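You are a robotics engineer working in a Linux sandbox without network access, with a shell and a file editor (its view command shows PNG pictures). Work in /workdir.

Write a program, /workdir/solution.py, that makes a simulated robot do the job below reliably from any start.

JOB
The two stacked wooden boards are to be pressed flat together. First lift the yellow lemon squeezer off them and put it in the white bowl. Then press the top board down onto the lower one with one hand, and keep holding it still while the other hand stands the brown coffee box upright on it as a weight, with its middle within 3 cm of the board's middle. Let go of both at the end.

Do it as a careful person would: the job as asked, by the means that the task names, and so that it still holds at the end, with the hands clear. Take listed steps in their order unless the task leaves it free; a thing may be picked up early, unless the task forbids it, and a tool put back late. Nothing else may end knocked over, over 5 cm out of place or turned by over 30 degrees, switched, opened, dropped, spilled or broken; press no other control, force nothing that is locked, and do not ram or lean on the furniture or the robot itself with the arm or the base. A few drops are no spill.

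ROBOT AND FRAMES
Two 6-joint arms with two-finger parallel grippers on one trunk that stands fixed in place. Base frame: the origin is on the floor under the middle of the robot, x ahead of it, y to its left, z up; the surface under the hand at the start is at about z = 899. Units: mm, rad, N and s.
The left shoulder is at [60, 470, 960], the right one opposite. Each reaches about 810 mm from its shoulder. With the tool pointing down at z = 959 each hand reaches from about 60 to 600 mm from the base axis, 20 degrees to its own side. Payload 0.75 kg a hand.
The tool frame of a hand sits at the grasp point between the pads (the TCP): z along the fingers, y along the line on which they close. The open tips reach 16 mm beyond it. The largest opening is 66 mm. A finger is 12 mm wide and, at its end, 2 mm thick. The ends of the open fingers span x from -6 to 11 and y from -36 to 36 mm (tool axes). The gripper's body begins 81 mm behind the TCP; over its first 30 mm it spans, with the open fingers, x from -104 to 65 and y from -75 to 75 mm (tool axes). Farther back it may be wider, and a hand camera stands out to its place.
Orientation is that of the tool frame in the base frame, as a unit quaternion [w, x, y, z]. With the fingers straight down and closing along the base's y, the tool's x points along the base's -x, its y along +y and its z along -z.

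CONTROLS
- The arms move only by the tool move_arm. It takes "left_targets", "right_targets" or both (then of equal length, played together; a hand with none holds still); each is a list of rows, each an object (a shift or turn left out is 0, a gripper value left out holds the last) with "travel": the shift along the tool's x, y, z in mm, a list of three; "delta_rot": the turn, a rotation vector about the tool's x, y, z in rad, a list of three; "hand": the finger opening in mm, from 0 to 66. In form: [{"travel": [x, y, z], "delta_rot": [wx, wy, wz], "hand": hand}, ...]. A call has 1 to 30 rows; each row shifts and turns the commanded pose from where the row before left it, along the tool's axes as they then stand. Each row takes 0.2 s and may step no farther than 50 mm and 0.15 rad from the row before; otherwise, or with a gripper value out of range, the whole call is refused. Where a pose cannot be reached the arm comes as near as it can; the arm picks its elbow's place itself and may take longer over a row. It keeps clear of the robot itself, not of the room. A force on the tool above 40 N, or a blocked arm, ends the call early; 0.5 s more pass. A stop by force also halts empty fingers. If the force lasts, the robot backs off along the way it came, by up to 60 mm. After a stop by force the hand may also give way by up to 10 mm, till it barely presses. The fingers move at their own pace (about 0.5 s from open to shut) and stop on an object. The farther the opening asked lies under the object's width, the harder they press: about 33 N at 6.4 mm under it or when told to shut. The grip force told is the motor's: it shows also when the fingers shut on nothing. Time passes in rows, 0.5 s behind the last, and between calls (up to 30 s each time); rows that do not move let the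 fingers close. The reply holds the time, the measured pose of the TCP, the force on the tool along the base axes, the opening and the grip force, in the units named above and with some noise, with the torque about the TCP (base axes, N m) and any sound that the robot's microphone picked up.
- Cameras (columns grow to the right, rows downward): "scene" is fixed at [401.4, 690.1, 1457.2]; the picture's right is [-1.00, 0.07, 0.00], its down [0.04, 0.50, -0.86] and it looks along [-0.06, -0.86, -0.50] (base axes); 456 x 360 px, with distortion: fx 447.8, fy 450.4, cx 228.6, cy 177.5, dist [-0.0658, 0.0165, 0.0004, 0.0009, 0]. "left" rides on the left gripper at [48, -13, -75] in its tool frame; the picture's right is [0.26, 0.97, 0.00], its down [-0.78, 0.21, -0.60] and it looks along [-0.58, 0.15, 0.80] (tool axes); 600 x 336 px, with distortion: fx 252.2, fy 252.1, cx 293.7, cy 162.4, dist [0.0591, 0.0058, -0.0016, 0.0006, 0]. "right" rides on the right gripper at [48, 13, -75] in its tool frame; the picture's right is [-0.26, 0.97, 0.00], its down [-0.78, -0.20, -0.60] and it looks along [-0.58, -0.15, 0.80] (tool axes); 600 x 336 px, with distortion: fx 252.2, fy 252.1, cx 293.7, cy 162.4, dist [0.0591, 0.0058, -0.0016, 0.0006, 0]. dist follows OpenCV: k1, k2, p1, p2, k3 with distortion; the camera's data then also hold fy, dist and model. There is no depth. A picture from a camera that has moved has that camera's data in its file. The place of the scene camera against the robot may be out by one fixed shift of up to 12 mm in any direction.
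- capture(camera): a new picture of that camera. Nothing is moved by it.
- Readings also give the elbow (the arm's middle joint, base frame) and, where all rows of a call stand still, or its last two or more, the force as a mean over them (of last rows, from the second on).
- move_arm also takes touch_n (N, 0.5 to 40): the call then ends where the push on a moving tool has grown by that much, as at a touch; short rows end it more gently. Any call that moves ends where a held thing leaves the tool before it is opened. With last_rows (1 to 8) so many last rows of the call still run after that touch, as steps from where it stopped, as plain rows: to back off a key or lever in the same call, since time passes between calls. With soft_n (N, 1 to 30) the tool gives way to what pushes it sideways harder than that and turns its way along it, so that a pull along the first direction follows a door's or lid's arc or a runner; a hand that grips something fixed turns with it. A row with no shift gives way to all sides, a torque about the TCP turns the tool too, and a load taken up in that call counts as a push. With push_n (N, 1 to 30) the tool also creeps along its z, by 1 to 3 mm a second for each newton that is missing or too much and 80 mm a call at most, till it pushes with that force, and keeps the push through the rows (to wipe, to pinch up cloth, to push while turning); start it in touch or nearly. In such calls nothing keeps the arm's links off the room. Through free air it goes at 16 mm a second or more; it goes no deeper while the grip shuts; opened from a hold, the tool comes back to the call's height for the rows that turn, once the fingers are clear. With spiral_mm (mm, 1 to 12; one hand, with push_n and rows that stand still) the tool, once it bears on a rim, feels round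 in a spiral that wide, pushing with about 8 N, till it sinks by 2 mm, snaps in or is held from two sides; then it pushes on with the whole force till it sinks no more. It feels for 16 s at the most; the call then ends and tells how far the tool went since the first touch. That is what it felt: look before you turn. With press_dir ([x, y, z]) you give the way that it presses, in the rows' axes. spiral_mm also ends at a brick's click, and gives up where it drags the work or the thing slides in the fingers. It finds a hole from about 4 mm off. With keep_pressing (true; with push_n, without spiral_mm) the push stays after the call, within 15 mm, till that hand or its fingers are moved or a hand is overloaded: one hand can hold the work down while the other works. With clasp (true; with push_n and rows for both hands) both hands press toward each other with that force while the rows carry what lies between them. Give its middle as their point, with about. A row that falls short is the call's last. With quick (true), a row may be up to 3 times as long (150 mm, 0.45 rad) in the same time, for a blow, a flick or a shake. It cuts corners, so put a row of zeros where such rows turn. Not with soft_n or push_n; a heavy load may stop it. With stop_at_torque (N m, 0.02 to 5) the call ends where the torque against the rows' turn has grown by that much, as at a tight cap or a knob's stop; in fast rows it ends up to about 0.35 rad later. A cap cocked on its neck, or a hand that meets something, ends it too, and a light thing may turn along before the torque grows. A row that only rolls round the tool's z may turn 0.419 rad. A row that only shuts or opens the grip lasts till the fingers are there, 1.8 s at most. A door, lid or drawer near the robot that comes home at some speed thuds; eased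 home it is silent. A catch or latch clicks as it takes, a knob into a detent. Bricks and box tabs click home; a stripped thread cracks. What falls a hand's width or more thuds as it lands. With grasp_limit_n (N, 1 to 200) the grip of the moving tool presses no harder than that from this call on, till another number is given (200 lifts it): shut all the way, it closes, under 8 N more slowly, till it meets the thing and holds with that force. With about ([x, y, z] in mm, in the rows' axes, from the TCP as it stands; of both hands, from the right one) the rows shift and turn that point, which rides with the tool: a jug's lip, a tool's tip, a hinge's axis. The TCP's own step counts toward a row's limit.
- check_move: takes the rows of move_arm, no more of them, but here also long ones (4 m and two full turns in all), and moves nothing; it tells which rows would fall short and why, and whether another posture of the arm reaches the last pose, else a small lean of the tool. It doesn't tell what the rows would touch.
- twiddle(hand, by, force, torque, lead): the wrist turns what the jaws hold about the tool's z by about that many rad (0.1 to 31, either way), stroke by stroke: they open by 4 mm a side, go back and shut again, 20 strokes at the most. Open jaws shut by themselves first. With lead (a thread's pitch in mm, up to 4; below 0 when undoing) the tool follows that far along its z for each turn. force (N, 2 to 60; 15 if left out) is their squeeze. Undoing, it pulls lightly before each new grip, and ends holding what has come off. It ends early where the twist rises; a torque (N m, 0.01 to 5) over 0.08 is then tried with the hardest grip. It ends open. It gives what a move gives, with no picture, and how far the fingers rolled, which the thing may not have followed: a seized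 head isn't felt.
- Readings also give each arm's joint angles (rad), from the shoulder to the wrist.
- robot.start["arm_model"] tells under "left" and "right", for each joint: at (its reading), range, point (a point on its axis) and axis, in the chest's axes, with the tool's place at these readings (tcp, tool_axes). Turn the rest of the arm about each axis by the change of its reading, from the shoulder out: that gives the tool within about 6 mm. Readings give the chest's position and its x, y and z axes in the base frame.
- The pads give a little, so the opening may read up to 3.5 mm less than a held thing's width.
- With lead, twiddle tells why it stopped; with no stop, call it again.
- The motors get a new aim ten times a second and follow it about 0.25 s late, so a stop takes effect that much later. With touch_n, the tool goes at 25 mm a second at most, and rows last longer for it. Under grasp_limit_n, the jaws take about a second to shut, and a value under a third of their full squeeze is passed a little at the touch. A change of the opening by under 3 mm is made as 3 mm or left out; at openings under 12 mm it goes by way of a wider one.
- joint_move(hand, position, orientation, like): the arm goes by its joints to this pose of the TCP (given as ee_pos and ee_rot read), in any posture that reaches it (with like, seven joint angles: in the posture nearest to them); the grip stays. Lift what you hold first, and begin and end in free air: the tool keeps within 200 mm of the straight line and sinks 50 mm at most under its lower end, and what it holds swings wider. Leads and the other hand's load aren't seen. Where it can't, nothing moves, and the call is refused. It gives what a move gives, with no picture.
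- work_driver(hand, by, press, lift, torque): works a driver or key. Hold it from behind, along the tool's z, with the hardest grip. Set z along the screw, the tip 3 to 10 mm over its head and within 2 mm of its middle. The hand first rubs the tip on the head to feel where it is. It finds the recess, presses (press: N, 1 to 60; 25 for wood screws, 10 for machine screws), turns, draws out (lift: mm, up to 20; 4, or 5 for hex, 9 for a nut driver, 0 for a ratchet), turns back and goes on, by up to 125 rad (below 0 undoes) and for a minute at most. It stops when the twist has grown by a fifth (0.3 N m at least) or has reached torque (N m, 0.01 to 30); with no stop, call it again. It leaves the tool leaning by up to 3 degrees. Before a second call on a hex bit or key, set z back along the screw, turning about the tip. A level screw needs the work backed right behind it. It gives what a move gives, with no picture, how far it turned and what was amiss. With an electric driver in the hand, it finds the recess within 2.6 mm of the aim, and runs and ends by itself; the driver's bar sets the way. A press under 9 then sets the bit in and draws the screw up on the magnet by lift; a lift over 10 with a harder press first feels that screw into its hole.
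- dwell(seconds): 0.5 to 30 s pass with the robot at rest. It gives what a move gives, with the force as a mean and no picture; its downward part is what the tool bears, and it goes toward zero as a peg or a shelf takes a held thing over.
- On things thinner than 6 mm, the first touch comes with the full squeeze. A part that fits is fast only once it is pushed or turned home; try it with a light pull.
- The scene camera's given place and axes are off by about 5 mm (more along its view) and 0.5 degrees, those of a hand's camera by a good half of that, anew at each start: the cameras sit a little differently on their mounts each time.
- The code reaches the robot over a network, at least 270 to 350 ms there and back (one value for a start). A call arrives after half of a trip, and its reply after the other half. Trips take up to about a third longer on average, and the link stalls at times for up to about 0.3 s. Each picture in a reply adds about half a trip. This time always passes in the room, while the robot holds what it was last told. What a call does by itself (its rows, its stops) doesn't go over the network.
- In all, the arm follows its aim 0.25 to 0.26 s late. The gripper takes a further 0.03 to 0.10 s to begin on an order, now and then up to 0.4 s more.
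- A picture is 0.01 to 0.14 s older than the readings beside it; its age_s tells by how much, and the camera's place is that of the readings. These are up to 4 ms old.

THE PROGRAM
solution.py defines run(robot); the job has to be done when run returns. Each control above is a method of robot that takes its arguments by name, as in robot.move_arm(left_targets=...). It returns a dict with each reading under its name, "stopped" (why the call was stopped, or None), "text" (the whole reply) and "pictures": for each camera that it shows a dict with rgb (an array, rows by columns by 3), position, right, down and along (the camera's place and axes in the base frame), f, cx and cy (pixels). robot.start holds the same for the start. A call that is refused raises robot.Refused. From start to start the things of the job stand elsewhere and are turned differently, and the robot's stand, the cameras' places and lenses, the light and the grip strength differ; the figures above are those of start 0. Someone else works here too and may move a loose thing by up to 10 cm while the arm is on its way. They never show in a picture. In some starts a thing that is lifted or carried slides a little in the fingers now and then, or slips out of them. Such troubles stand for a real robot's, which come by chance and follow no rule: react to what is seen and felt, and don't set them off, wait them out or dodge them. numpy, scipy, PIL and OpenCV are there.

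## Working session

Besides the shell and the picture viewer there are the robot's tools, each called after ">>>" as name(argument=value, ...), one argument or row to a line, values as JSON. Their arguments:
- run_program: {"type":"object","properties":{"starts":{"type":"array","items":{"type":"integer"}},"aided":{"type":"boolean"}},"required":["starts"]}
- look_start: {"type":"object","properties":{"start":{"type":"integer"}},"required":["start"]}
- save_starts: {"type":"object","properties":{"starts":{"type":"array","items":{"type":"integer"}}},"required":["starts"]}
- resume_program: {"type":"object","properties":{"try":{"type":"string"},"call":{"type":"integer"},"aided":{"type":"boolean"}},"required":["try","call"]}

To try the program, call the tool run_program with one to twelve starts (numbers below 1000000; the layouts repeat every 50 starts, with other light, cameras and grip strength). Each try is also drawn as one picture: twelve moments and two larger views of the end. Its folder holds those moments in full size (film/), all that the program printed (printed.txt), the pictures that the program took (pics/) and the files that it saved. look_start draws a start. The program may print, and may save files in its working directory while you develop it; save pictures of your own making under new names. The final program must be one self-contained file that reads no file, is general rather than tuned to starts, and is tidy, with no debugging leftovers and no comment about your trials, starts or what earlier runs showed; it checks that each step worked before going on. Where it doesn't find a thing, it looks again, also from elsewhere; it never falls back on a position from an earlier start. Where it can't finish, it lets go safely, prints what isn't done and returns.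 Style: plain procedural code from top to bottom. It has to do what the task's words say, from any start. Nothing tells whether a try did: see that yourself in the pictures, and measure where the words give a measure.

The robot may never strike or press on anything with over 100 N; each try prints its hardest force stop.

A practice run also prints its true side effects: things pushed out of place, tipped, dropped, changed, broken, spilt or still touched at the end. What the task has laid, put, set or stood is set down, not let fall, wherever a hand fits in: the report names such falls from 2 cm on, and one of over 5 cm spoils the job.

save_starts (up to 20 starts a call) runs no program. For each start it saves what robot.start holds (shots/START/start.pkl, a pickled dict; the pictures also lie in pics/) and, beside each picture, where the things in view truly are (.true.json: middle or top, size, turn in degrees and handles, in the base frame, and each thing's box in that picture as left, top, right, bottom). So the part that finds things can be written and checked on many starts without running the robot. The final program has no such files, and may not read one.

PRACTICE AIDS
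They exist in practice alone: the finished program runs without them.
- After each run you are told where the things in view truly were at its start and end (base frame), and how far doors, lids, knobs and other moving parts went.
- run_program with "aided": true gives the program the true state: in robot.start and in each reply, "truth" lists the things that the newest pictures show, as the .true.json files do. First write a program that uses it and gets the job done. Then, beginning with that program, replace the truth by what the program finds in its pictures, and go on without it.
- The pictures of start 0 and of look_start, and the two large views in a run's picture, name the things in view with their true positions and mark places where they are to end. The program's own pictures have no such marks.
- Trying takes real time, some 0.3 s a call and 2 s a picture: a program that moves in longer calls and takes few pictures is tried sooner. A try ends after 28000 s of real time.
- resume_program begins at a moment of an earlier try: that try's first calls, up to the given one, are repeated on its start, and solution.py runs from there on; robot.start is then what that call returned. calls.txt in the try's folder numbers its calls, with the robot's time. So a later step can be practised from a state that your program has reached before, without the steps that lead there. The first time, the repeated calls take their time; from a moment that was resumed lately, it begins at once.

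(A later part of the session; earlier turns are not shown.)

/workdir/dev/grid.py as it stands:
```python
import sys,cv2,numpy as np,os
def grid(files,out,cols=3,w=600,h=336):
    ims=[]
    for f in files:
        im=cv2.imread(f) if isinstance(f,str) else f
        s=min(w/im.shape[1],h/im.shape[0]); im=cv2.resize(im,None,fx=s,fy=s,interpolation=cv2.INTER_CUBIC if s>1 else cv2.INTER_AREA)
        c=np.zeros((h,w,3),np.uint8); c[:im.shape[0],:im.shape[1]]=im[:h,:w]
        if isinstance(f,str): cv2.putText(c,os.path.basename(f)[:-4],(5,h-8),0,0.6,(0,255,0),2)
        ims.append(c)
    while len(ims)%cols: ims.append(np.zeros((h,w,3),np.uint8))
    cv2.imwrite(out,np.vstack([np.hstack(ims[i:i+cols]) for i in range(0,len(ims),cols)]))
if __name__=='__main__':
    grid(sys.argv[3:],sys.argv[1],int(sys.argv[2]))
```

>>> run_program(
  starts=[100,101,102,104,106,111,107,110],
  aided=true,
)

```text
start 100: the program ran to its end; ended at 170 s after 113 calls; force stops 0; side effects: lemon squeezer was dragged, not carried; picture: runs/013_start100/film.png
truly, at the start (base frame, mm): lemon squeezer middle [440.0, 50.0, 942.0], turned 90.0 degrees; cereal bowl middle [397.0, -131.0, 930.0], turned 2.0 degrees; wooden board middle [440.0, 50.0, 918.0], turned 180.0 degrees; ground coffee box middle [315.0, 234.0, 970.0], turned 90.0 degrees; wooden board middle [440.0, 50.0, 906.0], turned 180.0 degrees; kitchen timer dial middle [388.0, -280.0, 932.0], turned to 0.0 degrees (shut 0.0, open 327.0); kitchen timer middle [388.0, -280.0, 912.0], turned -90.0 degrees; bread roll middle [468.0, 380.0, 923.0]; red mug middle [650.0, -179.0, 946.0], turned -85.0 degrees
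truly, at the end (base frame, mm): lemon squeezer middle [484.0, 74.0, 942.0], turned 99.0 degrees; cereal bowl middle [397.0, -131.0, 930.0], turned 2.0 degrees; wooden board middle [440.0, 50.0, 918.0], turned -180.0 degrees; ground coffee box middle [315.0, 234.0, 970.0], turned 90.0 degrees; kitchen timer dial middle [388.0, -280.0, 932.0], turned to 0.0 degrees (shut 0.0, open 327.0); kitchen timer middle [388.0, -280.0, 912.0], turned -90.0 degrees; bread roll middle [468.0, 380.0, 923.0]; egg middle [361.0, 560.0, 924.0], turned -121.0 degrees; wooden board middle [440.0, 50.0, 906.0], turned -180.0 degrees; small egg tray middle [358.0, 580.0, 911.0], turned -90.0 degrees; egg middle [362.0, 607.0, 924.0], turned -154.0 degrees; red mug middle [650.0, -179.0, 946.0], turned -85.0 degrees; mini oven temperature dial middle [451.0, 668.0, 1092.0], turned to -0.0 degrees (shut 0.0, open 270.0); dishwasher start button middle [290.0, 500.0, 771.0], slid to -0.0 (shut 0.0, open 2.0); mini oven timer dial middle [451.0, 668.0, 994.0], turned to -0.0 degrees (shut 0.0, open 270.0); sandwich press plate middle [601.0, -500.0, 993.0], turned to -0.0 degrees (shut 0.0, open 100.0)
truly, parts that move: kitchen timer dial turns from 0 (shut) to 327 (open) degrees: 0 at the start, 0 to 0 on the way, 0 at the end; mini oven temperature dial turns from 0 (shut) to 270 (open) degrees: -0 at the start, -0 to -0 on the way, -0 at the end; dishwasher start button slides from 0 (shut) to 2 (open) mm: -0 at the start, -0 to -0 on the way, -0 at the end; mini oven timer dial turns from 0 (shut) to 270 (open) degrees: -0 at the start, -0 to -0 on the way, -0 at the end; sandwich press plate turns from 0 (shut) to 100 (open) degrees: -0 at the start, -0 to -0 on the way, -0 at the end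; cloth drawer slides from 0 (shut) to 408 (open) mm: -0 at the start, -0 to -0 on the way, -0 at the end
Not done: put the lemon squeezer in the bowl
Not done: press the top board down
Not done: stand the coffee box on the middle of the board

start 101: the program ran to its end; ended at 79 s after 49 calls; force stops 0; side effects: lemon squeezer was dropped, not set down; lemon squeezer was let fall 6 cm into its place; picture: runs/013_start101/film.png
truly, at the start (base frame, mm): lemon squeezer middle [440.0, 0.0, 942.0], turned 90.0 degrees; cereal bowl middle [476.0, -184.0, 930.0], turned 9.0 degrees; wooden board middle [440.0, 0.0, 918.0], turned -180.0 degrees; ground coffee box middle [413.0, 218.0, 970.0], turned 90.0 degrees; kitchen timer dial middle [388.0, -330.0, 932.0], turned to 0.0 degrees (shut 0.0, open 327.0); wooden board middle [440.0, 0.0, 906.0], turned -180.0 degrees; kitchen timer middle [388.0, -330.0, 912.0], turned -90.0 degrees; bread roll middle [468.0, 330.0, 923.0]; red mug middle [650.0, -228.0, 946.0], turned -85.0 degrees; egg middle [361.0, 510.0, 924.0], turned -121.0 degrees
truly, at the end (base frame, mm): lemon squeezer middle [475.0, -184.0, 925.0], turned 74.0 degrees; cereal bowl middle [476.0, -184.0, 930.0], turned 9.0 degrees; wooden board middle [440.0, 0.0, 918.0], turned -180.0 degrees; ground coffee box middle [413.0, 218.0, 970.0], turned 90.0 degrees; kitchen timer dial middle [388.0, -330.0, 932.0], turned to 0.0 degrees (shut 0.0, open 327.0); kitchen timer middle [388.0, -330.0, 912.0], turned -90.0 degrees; egg middle [361.0, 510.0, 924.0], turned -121.0 degrees; bread roll middle [468.0, 330.0, 923.0]; red mug middle [650.0, -228.0, 946.0], turned -85.0 degrees; wooden board middle [440.0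, 0.0, 906.0], turned -180.0 degrees; small egg tray middle [358.0, 530.0, 911.0], turned -90.0 degrees; egg middle [362.0, 557.0, 924.0], turned -154.0 degrees; mini oven temperature dial middle [450.0, 619.0, 1092.0], turned to -0.0 degrees (shut 0.0, open 270.0); mini oven timer dial middle [450.0, 619.0, 994.0], turned to -0.0 degrees (shut 0.0, open 270.0); dishwasher start button middle [290.0, 450.0, 771.0], slid to -0.0 (shut 0.0, open 2.0); sandwich press plate middle [601.0, -550.0, 993.0], turned to -0.0 degrees (shut 0.0, open 100.0)
truly, parts that move: kitchen timer dial turns from 0 (shut) to 327 (open) degrees: 0 at the start, 0 to 0 on the way, 0 at the end; mini oven temperature dial turns from 0 (shut) to 270 (open) degrees: -0 at the start, -0 to -0 on the way, -0 at the end; mini oven timer dial turns from 0 (shut) to 270 (open) degrees: -0 at the start, -0 to -0 on the way, -0 at the end; dishwasher start button slides from 0 (shut) to 2 (open) mm: -0 at the start, -0 to -0 on the way, -0 at the end; sandwich press plate turns from 0 (shut) to 100 (open) degrees: -0 at the start, -0 to -0 on the way, -0 at the end; cloth drawer slides from 0 (shut) to 408 (open) mm: -0 at the start, -0 to -0 on the way, -0 at the end
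Not done: press the top board down
Not done: stand the coffee box on the middle of the board

start 102: the program ran to its end; ended at 82 s after 64 calls; force stops 0; side effects: lemon squeezer was dropped, not set down; picture: runs/013_start102/film.png
truly, at the start (base frame, mm): lemon squeezer middle [440.0, 50.0, 942.0], turned 90.0 degrees; cereal bowl middle [408.0, -145.0, 930.0], turned 1.0 degrees; wooden board middle [440.0, 50.0, 918.0], turned 180.0 degrees; ground coffee box middle [322.0, 330.0, 970.0], turned 90.0 degrees; wooden board middle [440.0, 50.0, 906.0], turned 180.0 degrees; kitchen timer dial middle [388.0, -280.0, 932.0], turned to 0.0 degrees (shut 0.0, open 327.0); kitchen timer middle [388.0, -280.0, 912.0], turned -90.0 degrees; bread roll middle [468.0, 380.0, 923.0]; egg middle [361.0, 560.0, 924.0], turned -121.0 degrees; red mug middle [650.0, -179.0, 946.0], turned -85.0 degrees; small egg tray middle [358.0, 580.0, 911.0], turned -90.0 degrees; cloth drawer middle [512.0, 205.0, 737.0], slid to -0.0 (shut 0.0, open 408.0)
truly, at the end (base frame, mm): lemon squeezer middle [512.0, -148.0, 918.0], turned -127.0 degrees; cereal bowl middle [408.0, -145.0, 930.0], turned 1.0 degrees; wooden board middle [440.0, 50.0, 918.0], turned 180.0 degrees; ground coffee box middle [322.0, 330.0, 970.0], turned 90.0 degrees; kitchen timer dial middle [388.0, -280.0, 932.0], turned to 0.0 degrees (shut 0.0, open 327.0); kitchen timer middle [388.0, -280.0, 912.0], turned -90.0 degrees; red mug middle [650.0, -179.0, 946.0], turned -85.0 degrees; bread roll middle [468.0, 380.0, 923.0]; wooden board middle [440.0, 50.0, 906.0], turned 180.0 degrees; egg middle [361.0, 560.0, 924.0], turned -121.0 degrees; small egg tray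 middle [358.0, 580.0, 911.0], turned -90.0 degrees; egg middle [362.0, 607.0, 924.0], turned -154.0 degrees; sandwich press plate middle [601.0, -500.0, 993.0], turned to -0.0 degrees (shut 0.0, open 100.0); sandwich press middle [624.0, -500.0, 934.0], turned -90.0 degrees; dishwasher start button middle [290.0, 500.0, 771.0], slid to -0.0 (shut 0.0, open 2.0)
truly, parts that move: kitchen timer dial turns from 0 (shut) to 327 (open) degrees: 0 at the start, 0 to 0 on the way, 0 at the end; cloth drawer slides from 0 (shut) to 408 (open) mm: -0 at the start, -0 to -0 on the way, -0 at the end; dishwasher start button slides from 0 (shut) to 2 (open) mm: -0 at the start, -0 to -0 on the way, -0 at the end; sandwich press plate turns from 0 (shut) to 100 (open) degrees: -0 at the start, -0 to -0 on the way, -0 at the end; mini oven timer dial turns from 0 (shut) to 270 (open) degrees: -0 at the start, -0 to -0 on the way, -0 at the end; mini oven temperature dial turns from 0 (shut) to 270 (open) degrees: 0 at the start, 0 to 0 on the way, 0 at the end
Not done: put the lemon squeezer in the bowl
Not done: press the top board down
Not done: stand the coffee box on the middle of the board

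start 104: the program ran to its end; ended at 61 s after 45 calls; force stops 0; side effects: lemon squeezer tipped; lemon squeezer was dropped, not set down; lemon squeezer was let fall 5 cm into its place; picture: runs/013_start104/film.png
truly, at the start (base frame, mm): lemon squeezer middle [440.0, 50.0, 942.0], turned 90.0 degrees; cereal bowl middle [442.0, -150.0, 930.0], turned 87.0 degrees; wooden board middle [440.0, 50.0, 918.0], turned 180.0 degrees; ground coffee box middle [491.0, 190.0, 970.0], turned 90.0 degrees; kitchen timer dial middle [388.0, -280.0, 932.0], turned to 0.0 degrees (shut 0.0, open 327.0); wooden board middle [440.0, 50.0, 906.0], turned 180.0 degrees; kitchen timer middle [388.0, -280.0, 912.0], turned -90.0 degrees; bread roll middle [468.0, 380.0, 923.0]; red mug middle [650.0, -179.0, 946.0], turned -85.0 degrees
truly, at the end (base frame, mm): lemon squeezer middle [404.0, -54.0, 937.0], turned -16.0 degrees; cereal bowl middle [442.0, -150.0, 930.0], turned 87.0 degrees; wooden board middle [440.0, 50.0, 918.0], turned -180.0 degrees; ground coffee box middle [491.0, 190.0, 970.0], turned 90.0 degrees; kitchen timer dial middle [388.0, -280.0, 932.0], turned to 0.0 degrees (shut 0.0, open 327.0); kitchen timer middle [388.0, -280.0, 912.0], turned -90.0 degrees; sandwich press plate middle [601.0, -500.0, 993.0], turned to -0.0 degrees (shut 0.0, open 100.0); bread roll middle [468.0, 380.0, 923.0]; sandwich press middle [624.0, -500.0, 934.0], turned -90.0 degrees; egg middle [361.0, 560.0, 924.0], turned -121.0 degrees; sandwich press switch middle [487.0, -610.0, 928.0], turned to -7.0 degrees (shut -7.0, open 7.0); red mug middle [650.0, -179.0, 946.0], turned -85.0 degrees; small egg tray middle [358.0, 580.0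, 911.0], turned -90.0 degrees; egg middle [362.0, 607.0, 924.0], turned -154.0 degrees; wooden board middle [440.0, 50.0, 906.0], turned -180.0 degrees; dishwasher start button middle [290.0, 500.0, 771.0], slid to -0.0 (shut 0.0, open 2.0)
truly, parts that move: kitchen timer dial turns from 0 (shut) to 327 (open) degrees: 0 at the start, 0 to 0 on the way, 0 at the end; dishwasher start button slides from 0 (shut) to 2 (open) mm: -0 at the start, -0 to -0 on the way, -0 at the end; sandwich press plate turns from 0 (shut) to 100 (open) degrees: -0 at the start, -0 to -0 on the way, -0 at the end; cloth drawer slides from 0 (shut) to 408 (open) mm: -0 at the start, -0 to -0 on the way, -0 at the end; mini oven timer dial turns from 0 (shut) to 270 (open) degrees: -0 at the start, -0 to -0 on the way, -0 at the end; sandwich press switch turns from -7 (shut) to 7 (open) degrees: -7 at the start, -7 to -7 on the way, -7 at the end
Not done: put the lemon squeezer in the bowl
Not done: press the top board down
Not done: stand the coffee box on the middle of the board

start 106: the program ran to its end; ended at 125 s after 88 calls; force stops 0; side effects: lemon squeezer is still touched; picture: runs/013_start106/film.png
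truly, at the start (base frame, mm): lemon squeezer middle [440.0, 0.0, 942.0], turned 90.0 degrees; cereal bowl middle [457.0, -186.0, 930.0], turned 166.0 degrees; wooden board middle [440.0, 0.0, 918.0], turned 180.0 degrees; ground coffee box middle [379.0, 240.0, 970.0], turned 90.0 degrees; wooden board middle [440.0, 0.0, 906.0], turned 180.0 degrees; kitchen timer dial middle [388.0, -330.0, 932.0], turned to 0.0 degrees (shut 0.0, open 327.0); kitchen timer middle [388.0, -330.0, 912.0], turned -90.0 degrees; bread roll middle [468.0, 330.0, 923.0]; red mug middle [650.0, -229.0, 946.0], turned -85.0 degrees; egg middle [361.0, 510.0, 924.0], turned -121.0 degrees
truly, at the end (base frame, mm): lemon squeezer middle [364.0, -252.0, 1139.0], turned 57.0 degrees; cereal bowl middle [458.0, -194.0, 930.0], turned 166.0 degrees; wooden board middle [440.0, 0.0, 918.0], turned 180.0 degrees; ground coffee box middle [379.0, 240.0, 970.0], turned 90.0 degrees; kitchen timer dial middle [388.0, -330.0, 932.0], turned to 0.0 degrees (shut 0.0, open 327.0); kitchen timer middle [388.0, -330.0, 912.0], turned -90.0 degrees; egg middle [361.0, 510.0, 924.0], turned -121.0 degrees; bread roll middle [468.0, 330.0, 923.0]; small egg tray middle [358.0, 530.0, 911.0], turned -90.0 degrees; egg middle [362.0, 557.0, 924.0], turned -154.0 degrees; mini oven temperature dial middle [451.0, 618.0, 1092.0], turned to -0.0 degrees (shut 0.0, open 270.0); red mug middle [650.0, -229.0, 946.0], turned -85.0 degrees; wooden board middle [440.0, 0.0, 906.0], turned 180.0 degrees; mini oven timer dial middle [451.0, 618.0, 994.0], turned to -0.0 degrees (shut 0.0, open 270.0); dishwasher start button middle [290.0, 450.0, 771.0], slid to -0.0 (shut 0.0, open 2.0); sandwich press plate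 middle [601.0, -550.0, 993.0], turned to -0.0 degrees (shut 0.0, open 100.0)
truly, parts that move: kitchen timer dial turns from 0 (shut) to 327 (open) degrees: 0 at the start, 0 to 0 on the way, 0 at the end; mini oven temperature dial turns from 0 (shut) to 270 (open) degrees: -0 at the start, -0 to -0 on the way, -0 at the end; mini oven timer dial turns from 0 (shut) to 270 (open) degrees: -0 at the start, -0 to -0 on the way, -0 at the end; dishwasher start button slides from 0 (shut) to 2 (open) mm: -0 at the start, -0 to -0 on the way, -0 at the end; sandwich press plate turns from 0 (shut) to 100 (open) degrees: -0 at the start, -0 to -0 on the way, -0 at the end; cloth drawer slides from 0 (shut) to 408 (open) mm: -0 at the start, -0 to -0 on the way, -0 at the end; sandwich press switch turns from -7 (shut) to 7 (open) degrees: -7 at the start, -7 to -7 on the way, -7 at the end
Not done: put the lemon squeezer in the bowl
Not done: press the top board down
Not done: stand the coffee box on the middle of the board

start 111: the program ran to its end; ended at 275 s after 212 calls; force stops 0; side effects: lemon squeezer was dropped, not set down; lemon squeezer was let fall 104 cm into its place; picture: runs/013_start111/film.png
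truly, at the start (base frame, mm): lemon squeezer middle [440.0, 0.0, 942.0], turned 90.0 degrees; cereal bowl middle [419.0, -177.0, 930.0], turned -97.0 degrees; wooden board middle [440.0, 0.0, 918.0], turned 180.0 degrees; ground coffee box middle [500.0, 213.0, 970.0], turned 90.0 degrees; wooden board middle [440.0, 0.0, 906.0], turned 180.0 degrees; kitchen timer dial middle [388.0, -330.0, 932.0], turned to 0.0 degrees (shut 0.0, open 327.0); kitchen timer middle [388.0, -330.0, 912.0], turned -90.0 degrees; bread roll middle [468.0, 330.0, 923.0]; red mug middle [650.0, -229.0, 946.0], turned -85.0 degrees; egg middle [361.0, 510.0, 924.0], turned -121.0 degrees
truly, at the end (base frame, mm): lemon squeezer middle [313.0, 2.0, 18.0], turned 55.0 degrees; cereal bowl middle [418.0, -178.0, 930.0], turned -97.0 degrees; wooden board middle [440.0, 0.0, 918.0], turned -180.0 degrees; ground coffee box middle [500.0, 213.0, 970.0], turned 90.0 degrees; kitchen timer dial middle [388.0, -330.0, 932.0], turned to 0.0 degrees (shut 0.0, open 327.0); kitchen timer middle [388.0, -330.0, 912.0], turned -90.0 degrees; egg middle [361.0, 510.0, 924.0], turned -121.0 degrees; bread roll middle [468.0, 330.0, 923.0]; small egg tray middle [358.0, 530.0, 911.0], turned -90.0 degrees; egg middle [362.0, 557.0, 924.0], turned -154.0 degrees; mini oven temperature dial middle [451.0, 618.0, 1092.0], turned to -0.0 degrees (shut 0.0, open 270.0); mini oven timer dial middle [451.0, 618.0, 994.0], turned to -0.0 degrees (shut 0.0, open 270.0); dishwasher start button middle [290.0, 450.0, 771.0], slid to -0.0 (shut 0.0, open 2.0)
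truly, parts that move: kitchen timer dial turns from 0 (shut) to 327 (open) degrees: 0 at the start, 0 to 0 on the way, 0 at the end; mini oven temperature dial turns from 0 (shut) to 270 (open) degrees: -0 at the start, -0 to -0 on the way, -0 at the end; mini oven timer dial turns from 0 (shut) to 270 (open) degrees: -0 at the start, -0 to -0 on the way, -0 at the end; dishwasher start button slides from 0 (shut) to 2 (open) mm: -0 at the start, -0 to -0 on the way, -0 at the end; sandwich press plate turns from 0 (shut) to 100 (open) degrees: -0 at the start, -0 to -0 on the way, -0 at the end; cloth drawer slides from 0 (shut) to 408 (open) mm: -0 at the start, -0 to -0 on the way, -0 at the end
Not done: put the lemon squeezer in the bowl
Not done: press the top board down
Not done: stand the coffee box on the middle of the board

start 107: the program ran to its end; ended at 67 s after 49 calls; force stops 0; side effects: lemon squeezer tipped; lemon squeezer was dropped, not set down; lemon squeezer was let fall 8 cm into its place; picture: runs/013_start107/film.png
truly, at the start (base frame, mm): lemon squeezer middle [440.0, -50.0, 942.0], turned 90.0 degrees; cereal bowl middle [451.0, -242.0, 930.0], turned 167.0 degrees; wooden board middle [440.0, -50.0, 918.0], turned 180.0 degrees; ground coffee box middle [359.0, 89.0, 970.0], turned 90.0 degrees; kitchen timer dial middle [388.0, -380.0, 932.0], turned to 0.0 degrees (shut 0.0, open 327.0); wooden board middle [440.0, -50.0, 906.0], turned 180.0 degrees; kitchen timer middle [388.0, -380.0, 912.0], turned -90.0 degrees; bread roll middle [468.0, 280.0, 923.0]; red mug middle [650.0, -279.0, 946.0], turned -85.0 degrees; cloth drawer middle [512.0, 105.0, 737.0], slid to -0.0 (shut 0.0, open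 408.0)
truly, at the end (base frame, mm): lemon squeezer middle [457.0, -257.0, 924.0], turned -35.0 degrees; cereal bowl middle [451.0, -242.0, 930.0], turned 167.0 degrees; wooden board middle [440.0, -50.0, 918.0], turned 180.0 degrees; ground coffee box middle [359.0, 89.0, 970.0], turned 90.0 degrees; kitchen timer dial middle [388.0, -380.0, 932.0], turned to 0.0 degrees (shut 0.0, open 327.0); kitchen timer middle [388.0, -380.0, 912.0], turned -90.0 degrees; egg middle [361.0, 460.0, 924.0], turned -121.0 degrees; small egg tray middle [358.0, 480.0, 911.0], turned -90.0 degrees; egg middle [362.0, 507.0, 924.0], turned -154.0 degrees; bread roll middle [468.0, 280.0, 923.0]; mini oven timer dial middle [451.0, 568.0, 994.0], turned to -0.0 degrees (shut 0.0, open 270.0); sandwich press plate middle [601.0, -600.0, 993.0], turned to -0.0 degrees (shut 0.0, open 100.0); red mug middle [650.0, -279.0, 946.0], turned -85.0 degrees; dishwasher start button middle [290.0, 400.0, 771.0], slid to -0.0 (shut 0.0, open 2.0); sandwich press middle [624.0, -600.0, 934.0], turned -90.0 degrees; wooden board middle [440.0, -50.0, 906.0], turned 180.0 degrees
truly, parts that move: kitchen timer dial turns from 0 (shut) to 327 (open) degrees: 0 at the start, 0 to 0 on the way, 0 at the end; cloth drawer slides from 0 (shut) to 408 (open) mm: -0 at the start, -0 to -0 on the way, -0 at the end; mini oven timer dial turns from 0 (shut) to 270 (open) degrees: -0 at the start, -0 to -0 on the way, -0 at the end; dishwasher start button slides from 0 (shut) to 2 (open) mm: -0 at the start, -0 to -0 on the way, -0 at the end; sandwich press plate turns from 0 (shut) to 100 (open) degrees: -0 at the start, -0 to -0 on the way, -0 at the end
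Not done: press the top board down
Not done: stand the coffee box on the middle of the board

start 110: the program ran to its end; ended at 44 s after 40 calls; force stops 0; side effects: none; picture: runs/013_start110/film.png
truly, at the start (base frame, mm): lemon squeezer middle [440.0, 50.0, 942.0], turned 90.0 degrees; cereal bowl middle [463.0, -132.0, 930.0], turned 4.0 degrees; wooden board middle [440.0, 50.0, 918.0], turned 180.0 degrees; ground coffee box middle [357.0, 238.0, 970.0], turned 90.0 degrees; wooden board middle [440.0, 50.0, 906.0], turned 180.0 degrees; bread roll middle [468.0, 380.0, 923.0]; kitchen timer dial middle [388.0, -280.0, 932.0], turned to 0.0 degrees (shut 0.0, open 327.0); kitchen timer middle [388.0, -280.0, 912.0], turned -90.0 degrees; egg middle [361.0, 560.0, 924.0], turned -121.0 degrees; red mug middle [650.0, -179.0, 946.0], turned -85.0 degrees; cloth drawer middle [512.0, 205.0, 737.0], slid to -0.0 (shut 0.0, open 408.0); dinner plate middle [688.0, 200.0, 912.0], turned -93.0 degrees; small egg tray middle [358.0, 580.0, 911.0], turned -90.0 degrees
truly, at the end (base frame, mm): lemon squeezer middle [440.0, 50.0, 942.0], turned 90.0 degrees; cereal bowl middle [463.0, -132.0, 930.0], turned 4.0 degrees; wooden board middle [440.0, 50.0, 918.0], turned 180.0 degrees; ground coffee box middle [357.0, 238.0, 970.0], turned 90.0 degrees; kitchen timer dial middle [388.0, -280.0, 932.0], turned to 0.0 degrees (shut 0.0, open 327.0); kitchen timer middle [388.0, -280.0, 912.0], turned -90.0 degrees; sandwich press plate middle [601.0, -500.0, 993.0], turned to -0.0 degrees (shut 0.0, open 100.0); bread roll middle [468.0, 380.0, 923.0]; sandwich press switch middle [487.0, -610.0, 928.0], turned to -7.0 degrees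 (shut -7.0, open 7.0); egg middle [361.0, 560.0, 924.0], turned -121.0 degrees; sandwich press middle [624.0, -500.0, 934.0], turned -90.0 degrees; small egg tray middle [358.0, 580.0, 911.0], turned -90.0 degrees; egg middle [362.0, 607.0, 924.0], turned -154.0 degrees; mini oven temperature dial middle [451.0, 668.0, 1092.0], turned to 0.0 degrees (shut 0.0, open 270.0); mini oven timer dial middle [451.0, 668.0, 994.0], turned to -0.0 degrees (shut 0.0, open 270.0); wooden board middle [440.0, 50.0, 906.0], turned 180.0 degrees
truly, parts that move: kitchen timer dial turns from 0 (shut) to 327 (open) degrees: 0 at the start, 0 to 0 on the way, 0 at the end; cloth drawer slides from 0 (shut) to 408 (open) mm: -0 at the start, -0 to -0 on the way, -0 at the end; mini oven temperature dial turns from 0 (shut) to 270 (open) degrees: 0 at the start, 0 to 0 on the way, 0 at the end; mini oven timer dial turns from 0 (shut) to 270 (open) degrees: -0 at the start, -0 to -0 on the way, -0 at the end; sandwich press plate turns from 0 (shut) to 100 (open) degrees: -0 at the start, -0 to -0 on the way, -0 at the end; sandwich press switch turns from -7 (shut) to 7 (open) degrees: -7 at the start, -7 to -7 on the way, -7 at the end
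Not done: put the lemon squeezer in the bowl
Not done: press the top board down
Not done: stand the coffee box on the middle of the board
```

```bash
cd /workdir && for r in runs/013*; do echo $r; grep -E "staged|STOP|cap right seek.*squeezer:4|find squeezer|take_squeezer.* w[0-4]" $r/trace.txt | grep -v "^0 " | sed 's/box\[.*//; s/<put_squeezer_in_bowl//; s/lean.*seen/seen/' | cut -c1-110 | awk '/staged/{f=1} f' | head -14; done
```

```text
runs/013_start100
runs/013_start101
STOP staged drop at 45
27     find squeezer at [ 478 -184  910] yaw 10 seen 0.96 score 0.95 err [2 0 3]
35   mv r t52 take_squeezer:456:502 [476, -184, 929] F[-3, -3, 2] w37.7   
runs/013_start102
STOP staged drop at 75
24     find squeezer None
25     find squeezer at [ 510 -144  913] yaw 2 seen 1.00 score 0.80 err [-2  4 13]
27     find squeezer None
28     find squeezer at [ 510 -144  913] yaw 1 seen 1.00 score 0.85 err [-2  4 13]
30     find squeezer None
31     find squeezer at [ 509 -146  913] yaw 30 seen 1.00 score 0.79 err [-3  2 13]
33     find squeezer None
34     find squeezer at [ 510 -144  913] yaw 19 seen 1.00 score 0.87 err [-2  4 13]
36     find squeezer None
37     find squeezer at [ 510 -144  913] yaw 21 seen 1.00 score 0.86 err [-2  4 13]
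39     find squeezer None
40     find squeezer at [ 510 -144  913] yaw 19 seen 1.00 score 0.87 err [-2  4 13]
42     find squeezer None
runs/013_start104
STOP staged drop at 95
26     find squeezer None
27     find squeezer None
29     find squeezer None
30     find squeezer None
32     find squeezer None
33     find squeezer None
35     find squeezer None
36     find squeezer None
38     find squeezer None
39     find squeezer None
41     find squeezer None
42     find squeezer None
44     find squeezer None
runs/013_start106
STOP staged drop at 115
23     find squeezer at [437 -75 920] yaw -20 seen 0.95 score 0.95 err [-6 -1 -4]
34   mv r t51 take_squeezer:456:502 [443, -76, 946] F[-4, -2, 3] w37.8   
runs/013_start107
STOP staged drop at 60
28     find squeezer None
29     find squeezer None
31     find squeezer None
32     find squeezer None
34     find squeezer None
35     find squeezer None
37     find squeezer at [ 471 -256  905] yaw 13 seen 0.46 score 0.62 err [14  1 25]
39     find squeezer None
40     find squeezer None
42     find squeezer None
43     find squeezer None
45     find squeezer None
46     find squeezer None
runs/013_start110
runs/013_start111
STOP staged drop at 135
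26     find squeezer at [429 -46 922] yaw 5 seen 0.96 score 0.92 err [-4  3 -2]
35   mv r t50 take_squeezer:456:502 [431, -46, 947] F[-13, -16, -1] w37.2   
38   mv r t57 lower_into_bowl:473:504 [413, -164, 1023] F[-8, -6, -6] w0.0  STOP stopped in row 9 (right hand)
48     find squeezer at [ 417 -175  911] yaw 3 seen 0.88 score 0.85 err [-2  3  4]
59   mv r t82 take_squeezer:456:502 [419, -176, 931] F[4, 3, 2] w37.2   
60   mv r t86 rise:387<lower_into_bowl:467 [418, -177, 1002] F[3, 2, 3] w0.8  STOP stopped in row 9 (right han
67     find squeezer at [ 417 -176  910] yaw -14 seen 0.96 score 0.87 err [0 1 3]
76   mv r t107 take_squeezer:456:502 [418, -175, 932] F[-7, -5, 3] w36.9   
113   mv r t149 seek:418<lower_into_bowl:480 [295, 157, 1089] F[2, 7, 2] w0.0  STOP stopped in row 4 (right ha
130     find squeezer at [304 158 912] yaw -10 seen 0.83 score 0.78 err [-16 -18  12]
132     find squeezer at [315 176 902] yaw -5 seen 1.00 score 0.91 err [-5  0  2]
141   mv r t186 take_squeezer:456:502 [318, 178, 926] F[-10, -28, 0] w35.0   
152   mv r t206 seek:418<lower_into_bowl:480 [248, 25, 1093] F[-3, -8, -6] w0.0  STOP stopped in row 4 (right 
```

```bash
cd /workdir && sed 's/<put_squeezer_in_bowl//; s/box\[.*//' runs/013_start110/trace.txt | cut -c1-140 | head -26; echo; sed 's/<put_squeezer_in_bowl//; s/box\[.*//' runs/013_start100/trace.txt | cut -c1-140 | sed -n '13,50p'
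```

```text
0     find board at [439  41 899] yaw 0 lean [-0.   0.1] seen 0.84 score 0.79 err [-1 -9 -1]
0     find board at [441  35 898] yaw -1 lean [-0.8  1.7] seen 0.72 score 0.77 err [  1 -15  -2]
0     find board None
0     find squeezer at [439  52 913] yaw 1 lean [ 0. -0.] seen 1.00 score 0.93 err [ -1   2 -11]
0     find squeezer None
0     find squeezer None
0     find bowl at [ 458 -143  900] yaw 3 lean [ 0.  -0.1] seen 1.00 score 0.72 err [ -5 -11   0]
0     find bowl None
0     find bowl None
0     find box at [357 229 903] yaw 89 lean [-0.2 -0. ] seen 1.00 score 0.88 err [ 0 -9  3]
0     find box None
0     find box at [350 233 898] yaw -88 lean [-4.2  2.9] seen 0.87 score 0.77 err [-7 -5 -2]
1   mv l t4  [252, 326, 1149] F[10, -8, 10] w66.1   
2   mv r t7 seek:418:494 [379, -192, 1134] F[15, 14, 12] w66.1   
3 cap right seek:419:494 squeezer[440, 50, 942] t0 
3     find bowl None
4 cap scene seek:423:494 squeezer[440, 50, 942] t0 
4     find bowl at [ 458 -145  900] yaw -7 lean [ 0.1 -0.1] seen 0.99 score 0.78 err [ -5 -13   0]
5   mv r t9 seek:418:494 [378, -196, 1141] F[9, 10, 5] w66.1   
6 cap right seek:419:494 squeezer[440, 50, 942] t0 
6     find bowl None
7 cap scene seek:423:494 squeezer[440, 50, 942] t0 
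7     find bowl at [ 458 -145  900] yaw 11 lean [ 0.1 -0.1] seen 1.00 score 0.78 err [ -5 -13   0]
8   mv r t12 seek:418:494 [370, -98, 1138] F[-13, -16, -14] w66.1   
9 cap right seek:419:494 squeezer[440, 50, 942] t0 
9     find bowl None

1   mv l t4  [252, 329, 1149] F[8, -7, 7] w66.0   
2   mv r t7 seek:418:494 [316, -182, 1129] F[11, 14, 10] w66.0   
3 cap right seek:419:494 squeezer[440, 50, 942] t0 
3     find bowl at [ 396 -142  900] yaw 8 lean [ 0.6 -1.7] seen 0.97 score 0.92 err [ -1 -11   0]
4   mv r t10 seek:418:499 [342, -48, 1108] F[-10, -17, -10] w66.0   
5 cap right seek:419:499 squeezer[440, 50, 942] t0 
5     find squeezer at [444  44 920] yaw -18 lean [ 0.4 -1. ] seen 1.00 score 0.96 err [ 4 -6 -4]
6   mv r t12 take_squeezer:453:502 [342, -46, 1108] F[-10, -14, -9] w54.0   
7   mv r t14 close_in:435<take_squeezer:455 [416, 9, 995] F[-2, -2, 4] w54.0   
8 cap right close_in:436<take_squeezer:455 squeezer[493, 80, 942] t0 
8     follow squeezer at [479  57 932] yaw -18 lean [ 1.1 -0.7] seen 0.73 score 0.43 shift [34.6 13.6 12.7] err [-14 -23   8]
9   mv r t17 close_in:435<take_squeezer:455 [450, 17, 997] F[-17, -20, -7] w54.0   
10 cap right close_in:436<take_squeezer:455 squeezer[493, 80, 942] t0 
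10     follow squeezer at [485  74 926] yaw -18 lean [-0.3 -1.8] seen 0.84 score 0.61 shift [ 5.6 16.8 -6.6] err [-8 -6  2]
11   mv r t19 close_in:435<take_squeezer:455 [474, 51, 978] F[-9, -12, -1] w54.0   
12   mv r t20 close_in:435<take_squeezer:455 [474, 52, 977] F[-6, -9, 2] w54.0   
13   mv r t21 close_in:435<take_squeezer:455 [474, 53, 976] F[-4, -6, 2] w54.0   
14   mv r t22 close_in:435<take_squeezer:455 [474, 54, 974] F[-4, -6, 2] w54.0   
15   mv r t23 close_in:435<take_squeezer:455 [474, 54, 974] F[-2, -4, 3] w54.0   
16   mv r t24 close_in:435<take_squeezer:455 [474, 55, 973] F[-2, -4, 4] w54.0   
17   mv r t26 close_in:435<take_squeezer:455 [473, 55, 972] F[-2, -4, 3] w54.0   
18   mv r t27 close_in:435<take_squeezer:455 [473, 56, 972] F[-2, -4, 3] w54.0   
19   mv r t28 close_in:435<take_squeezer:455 [473, 56, 971] F[-2, -4, 4] w54.0   
20 cap right close_in:436<take_squeezer:455 squeezer[493, 80, 942] t0 
20     follow squeezer at [492  80 922] yaw -18 lean [-0.2 -0.2] seen 0.79 score 0.79 shift [ 7.3  6.1 -3.2] err [-1  0 -2]
21   mv r t30 close_in:435<take_squeezer:455 [473, 56, 971] F[-1, -4, 4] w54.0   
22   mv r t31 close_in:435<take_squeezer:455 [473, 57, 970] F[-2, -3, 3] w54.0   
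23   mv r t32 close_in:435<take_squeezer:455 [473, 57, 970] F[-1, -2, 4] w54.0   
24   mv r t33 close_in:435<take_squeezer:455 [473, 57, 970] F[-2, -2, 4] w54.0   
25   mv r t34 close_in:435<take_squeezer:455 [473, 57, 970] F[-1, -2, 5] w54.0   
26   mv r t35 close_in:435<take_squeezer:455 [474, 58, 969] F[-2, -2, 4] w54.0   
27   mv r t36 close_in:435<take_squeezer:455 [474, 58, 969] F[-2, -2, 5] w54.0   
28   mv r t37 close_in:435<take_squeezer:455 [475, 58, 969] F[-1, -2, 4] w54.0   
29   mv r t38 close_in:435<take_squeezer:455 [475, 58, 968] F[-1, -1, 4] w54.0   
30 cap right close_in:436<take_squeezer:455 squeezer[493, 80, 942] t0 
30     follow squeezer at [492  81 922] yaw -18 lean [ 0.1 -0.4] seen 0.76 score 0.81 shift [ 0.3  0.5 -0.7] err [-1  1 -2]
31   mv r t40 close_in:442<take_squeezer:455 [475, 59, 967] F[-1, -2, 4] w54.0   
32   mv r t41 close_in:442<take_squeezer:455 [476, 60, 966] F[-1, -1, 4] w54.0   
```

```bash
cd /workdir && python3 dev/viewfit.py /tmp/v.png bowl 013_start110:3 013_start102:24 && python3 - <<'EOF'
import sys;sys.path.insert(0,'/workdir/dev')
import cv2,numpy as np
im=cv2.imread('/tmp/v.png');
from grid import grid
import glob
f=[sorted(glob.glob('/workdir/runs/013_start110/pics/000_right.png'))[0],sorted(glob.glob('/workdir/runs/013_start104/pics/02*_right.png'))[-1]]
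grid(f,'/tmp/w.png',2);cv2.imwrite('/tmp/v.png',np.vstack([im,cv2.imread('/tmp/w.png')]))
EOF
```

```text
Traceback (most recent call last):
  File "<stdin>", line 6, in <module>
IndexError: list index out of range
```

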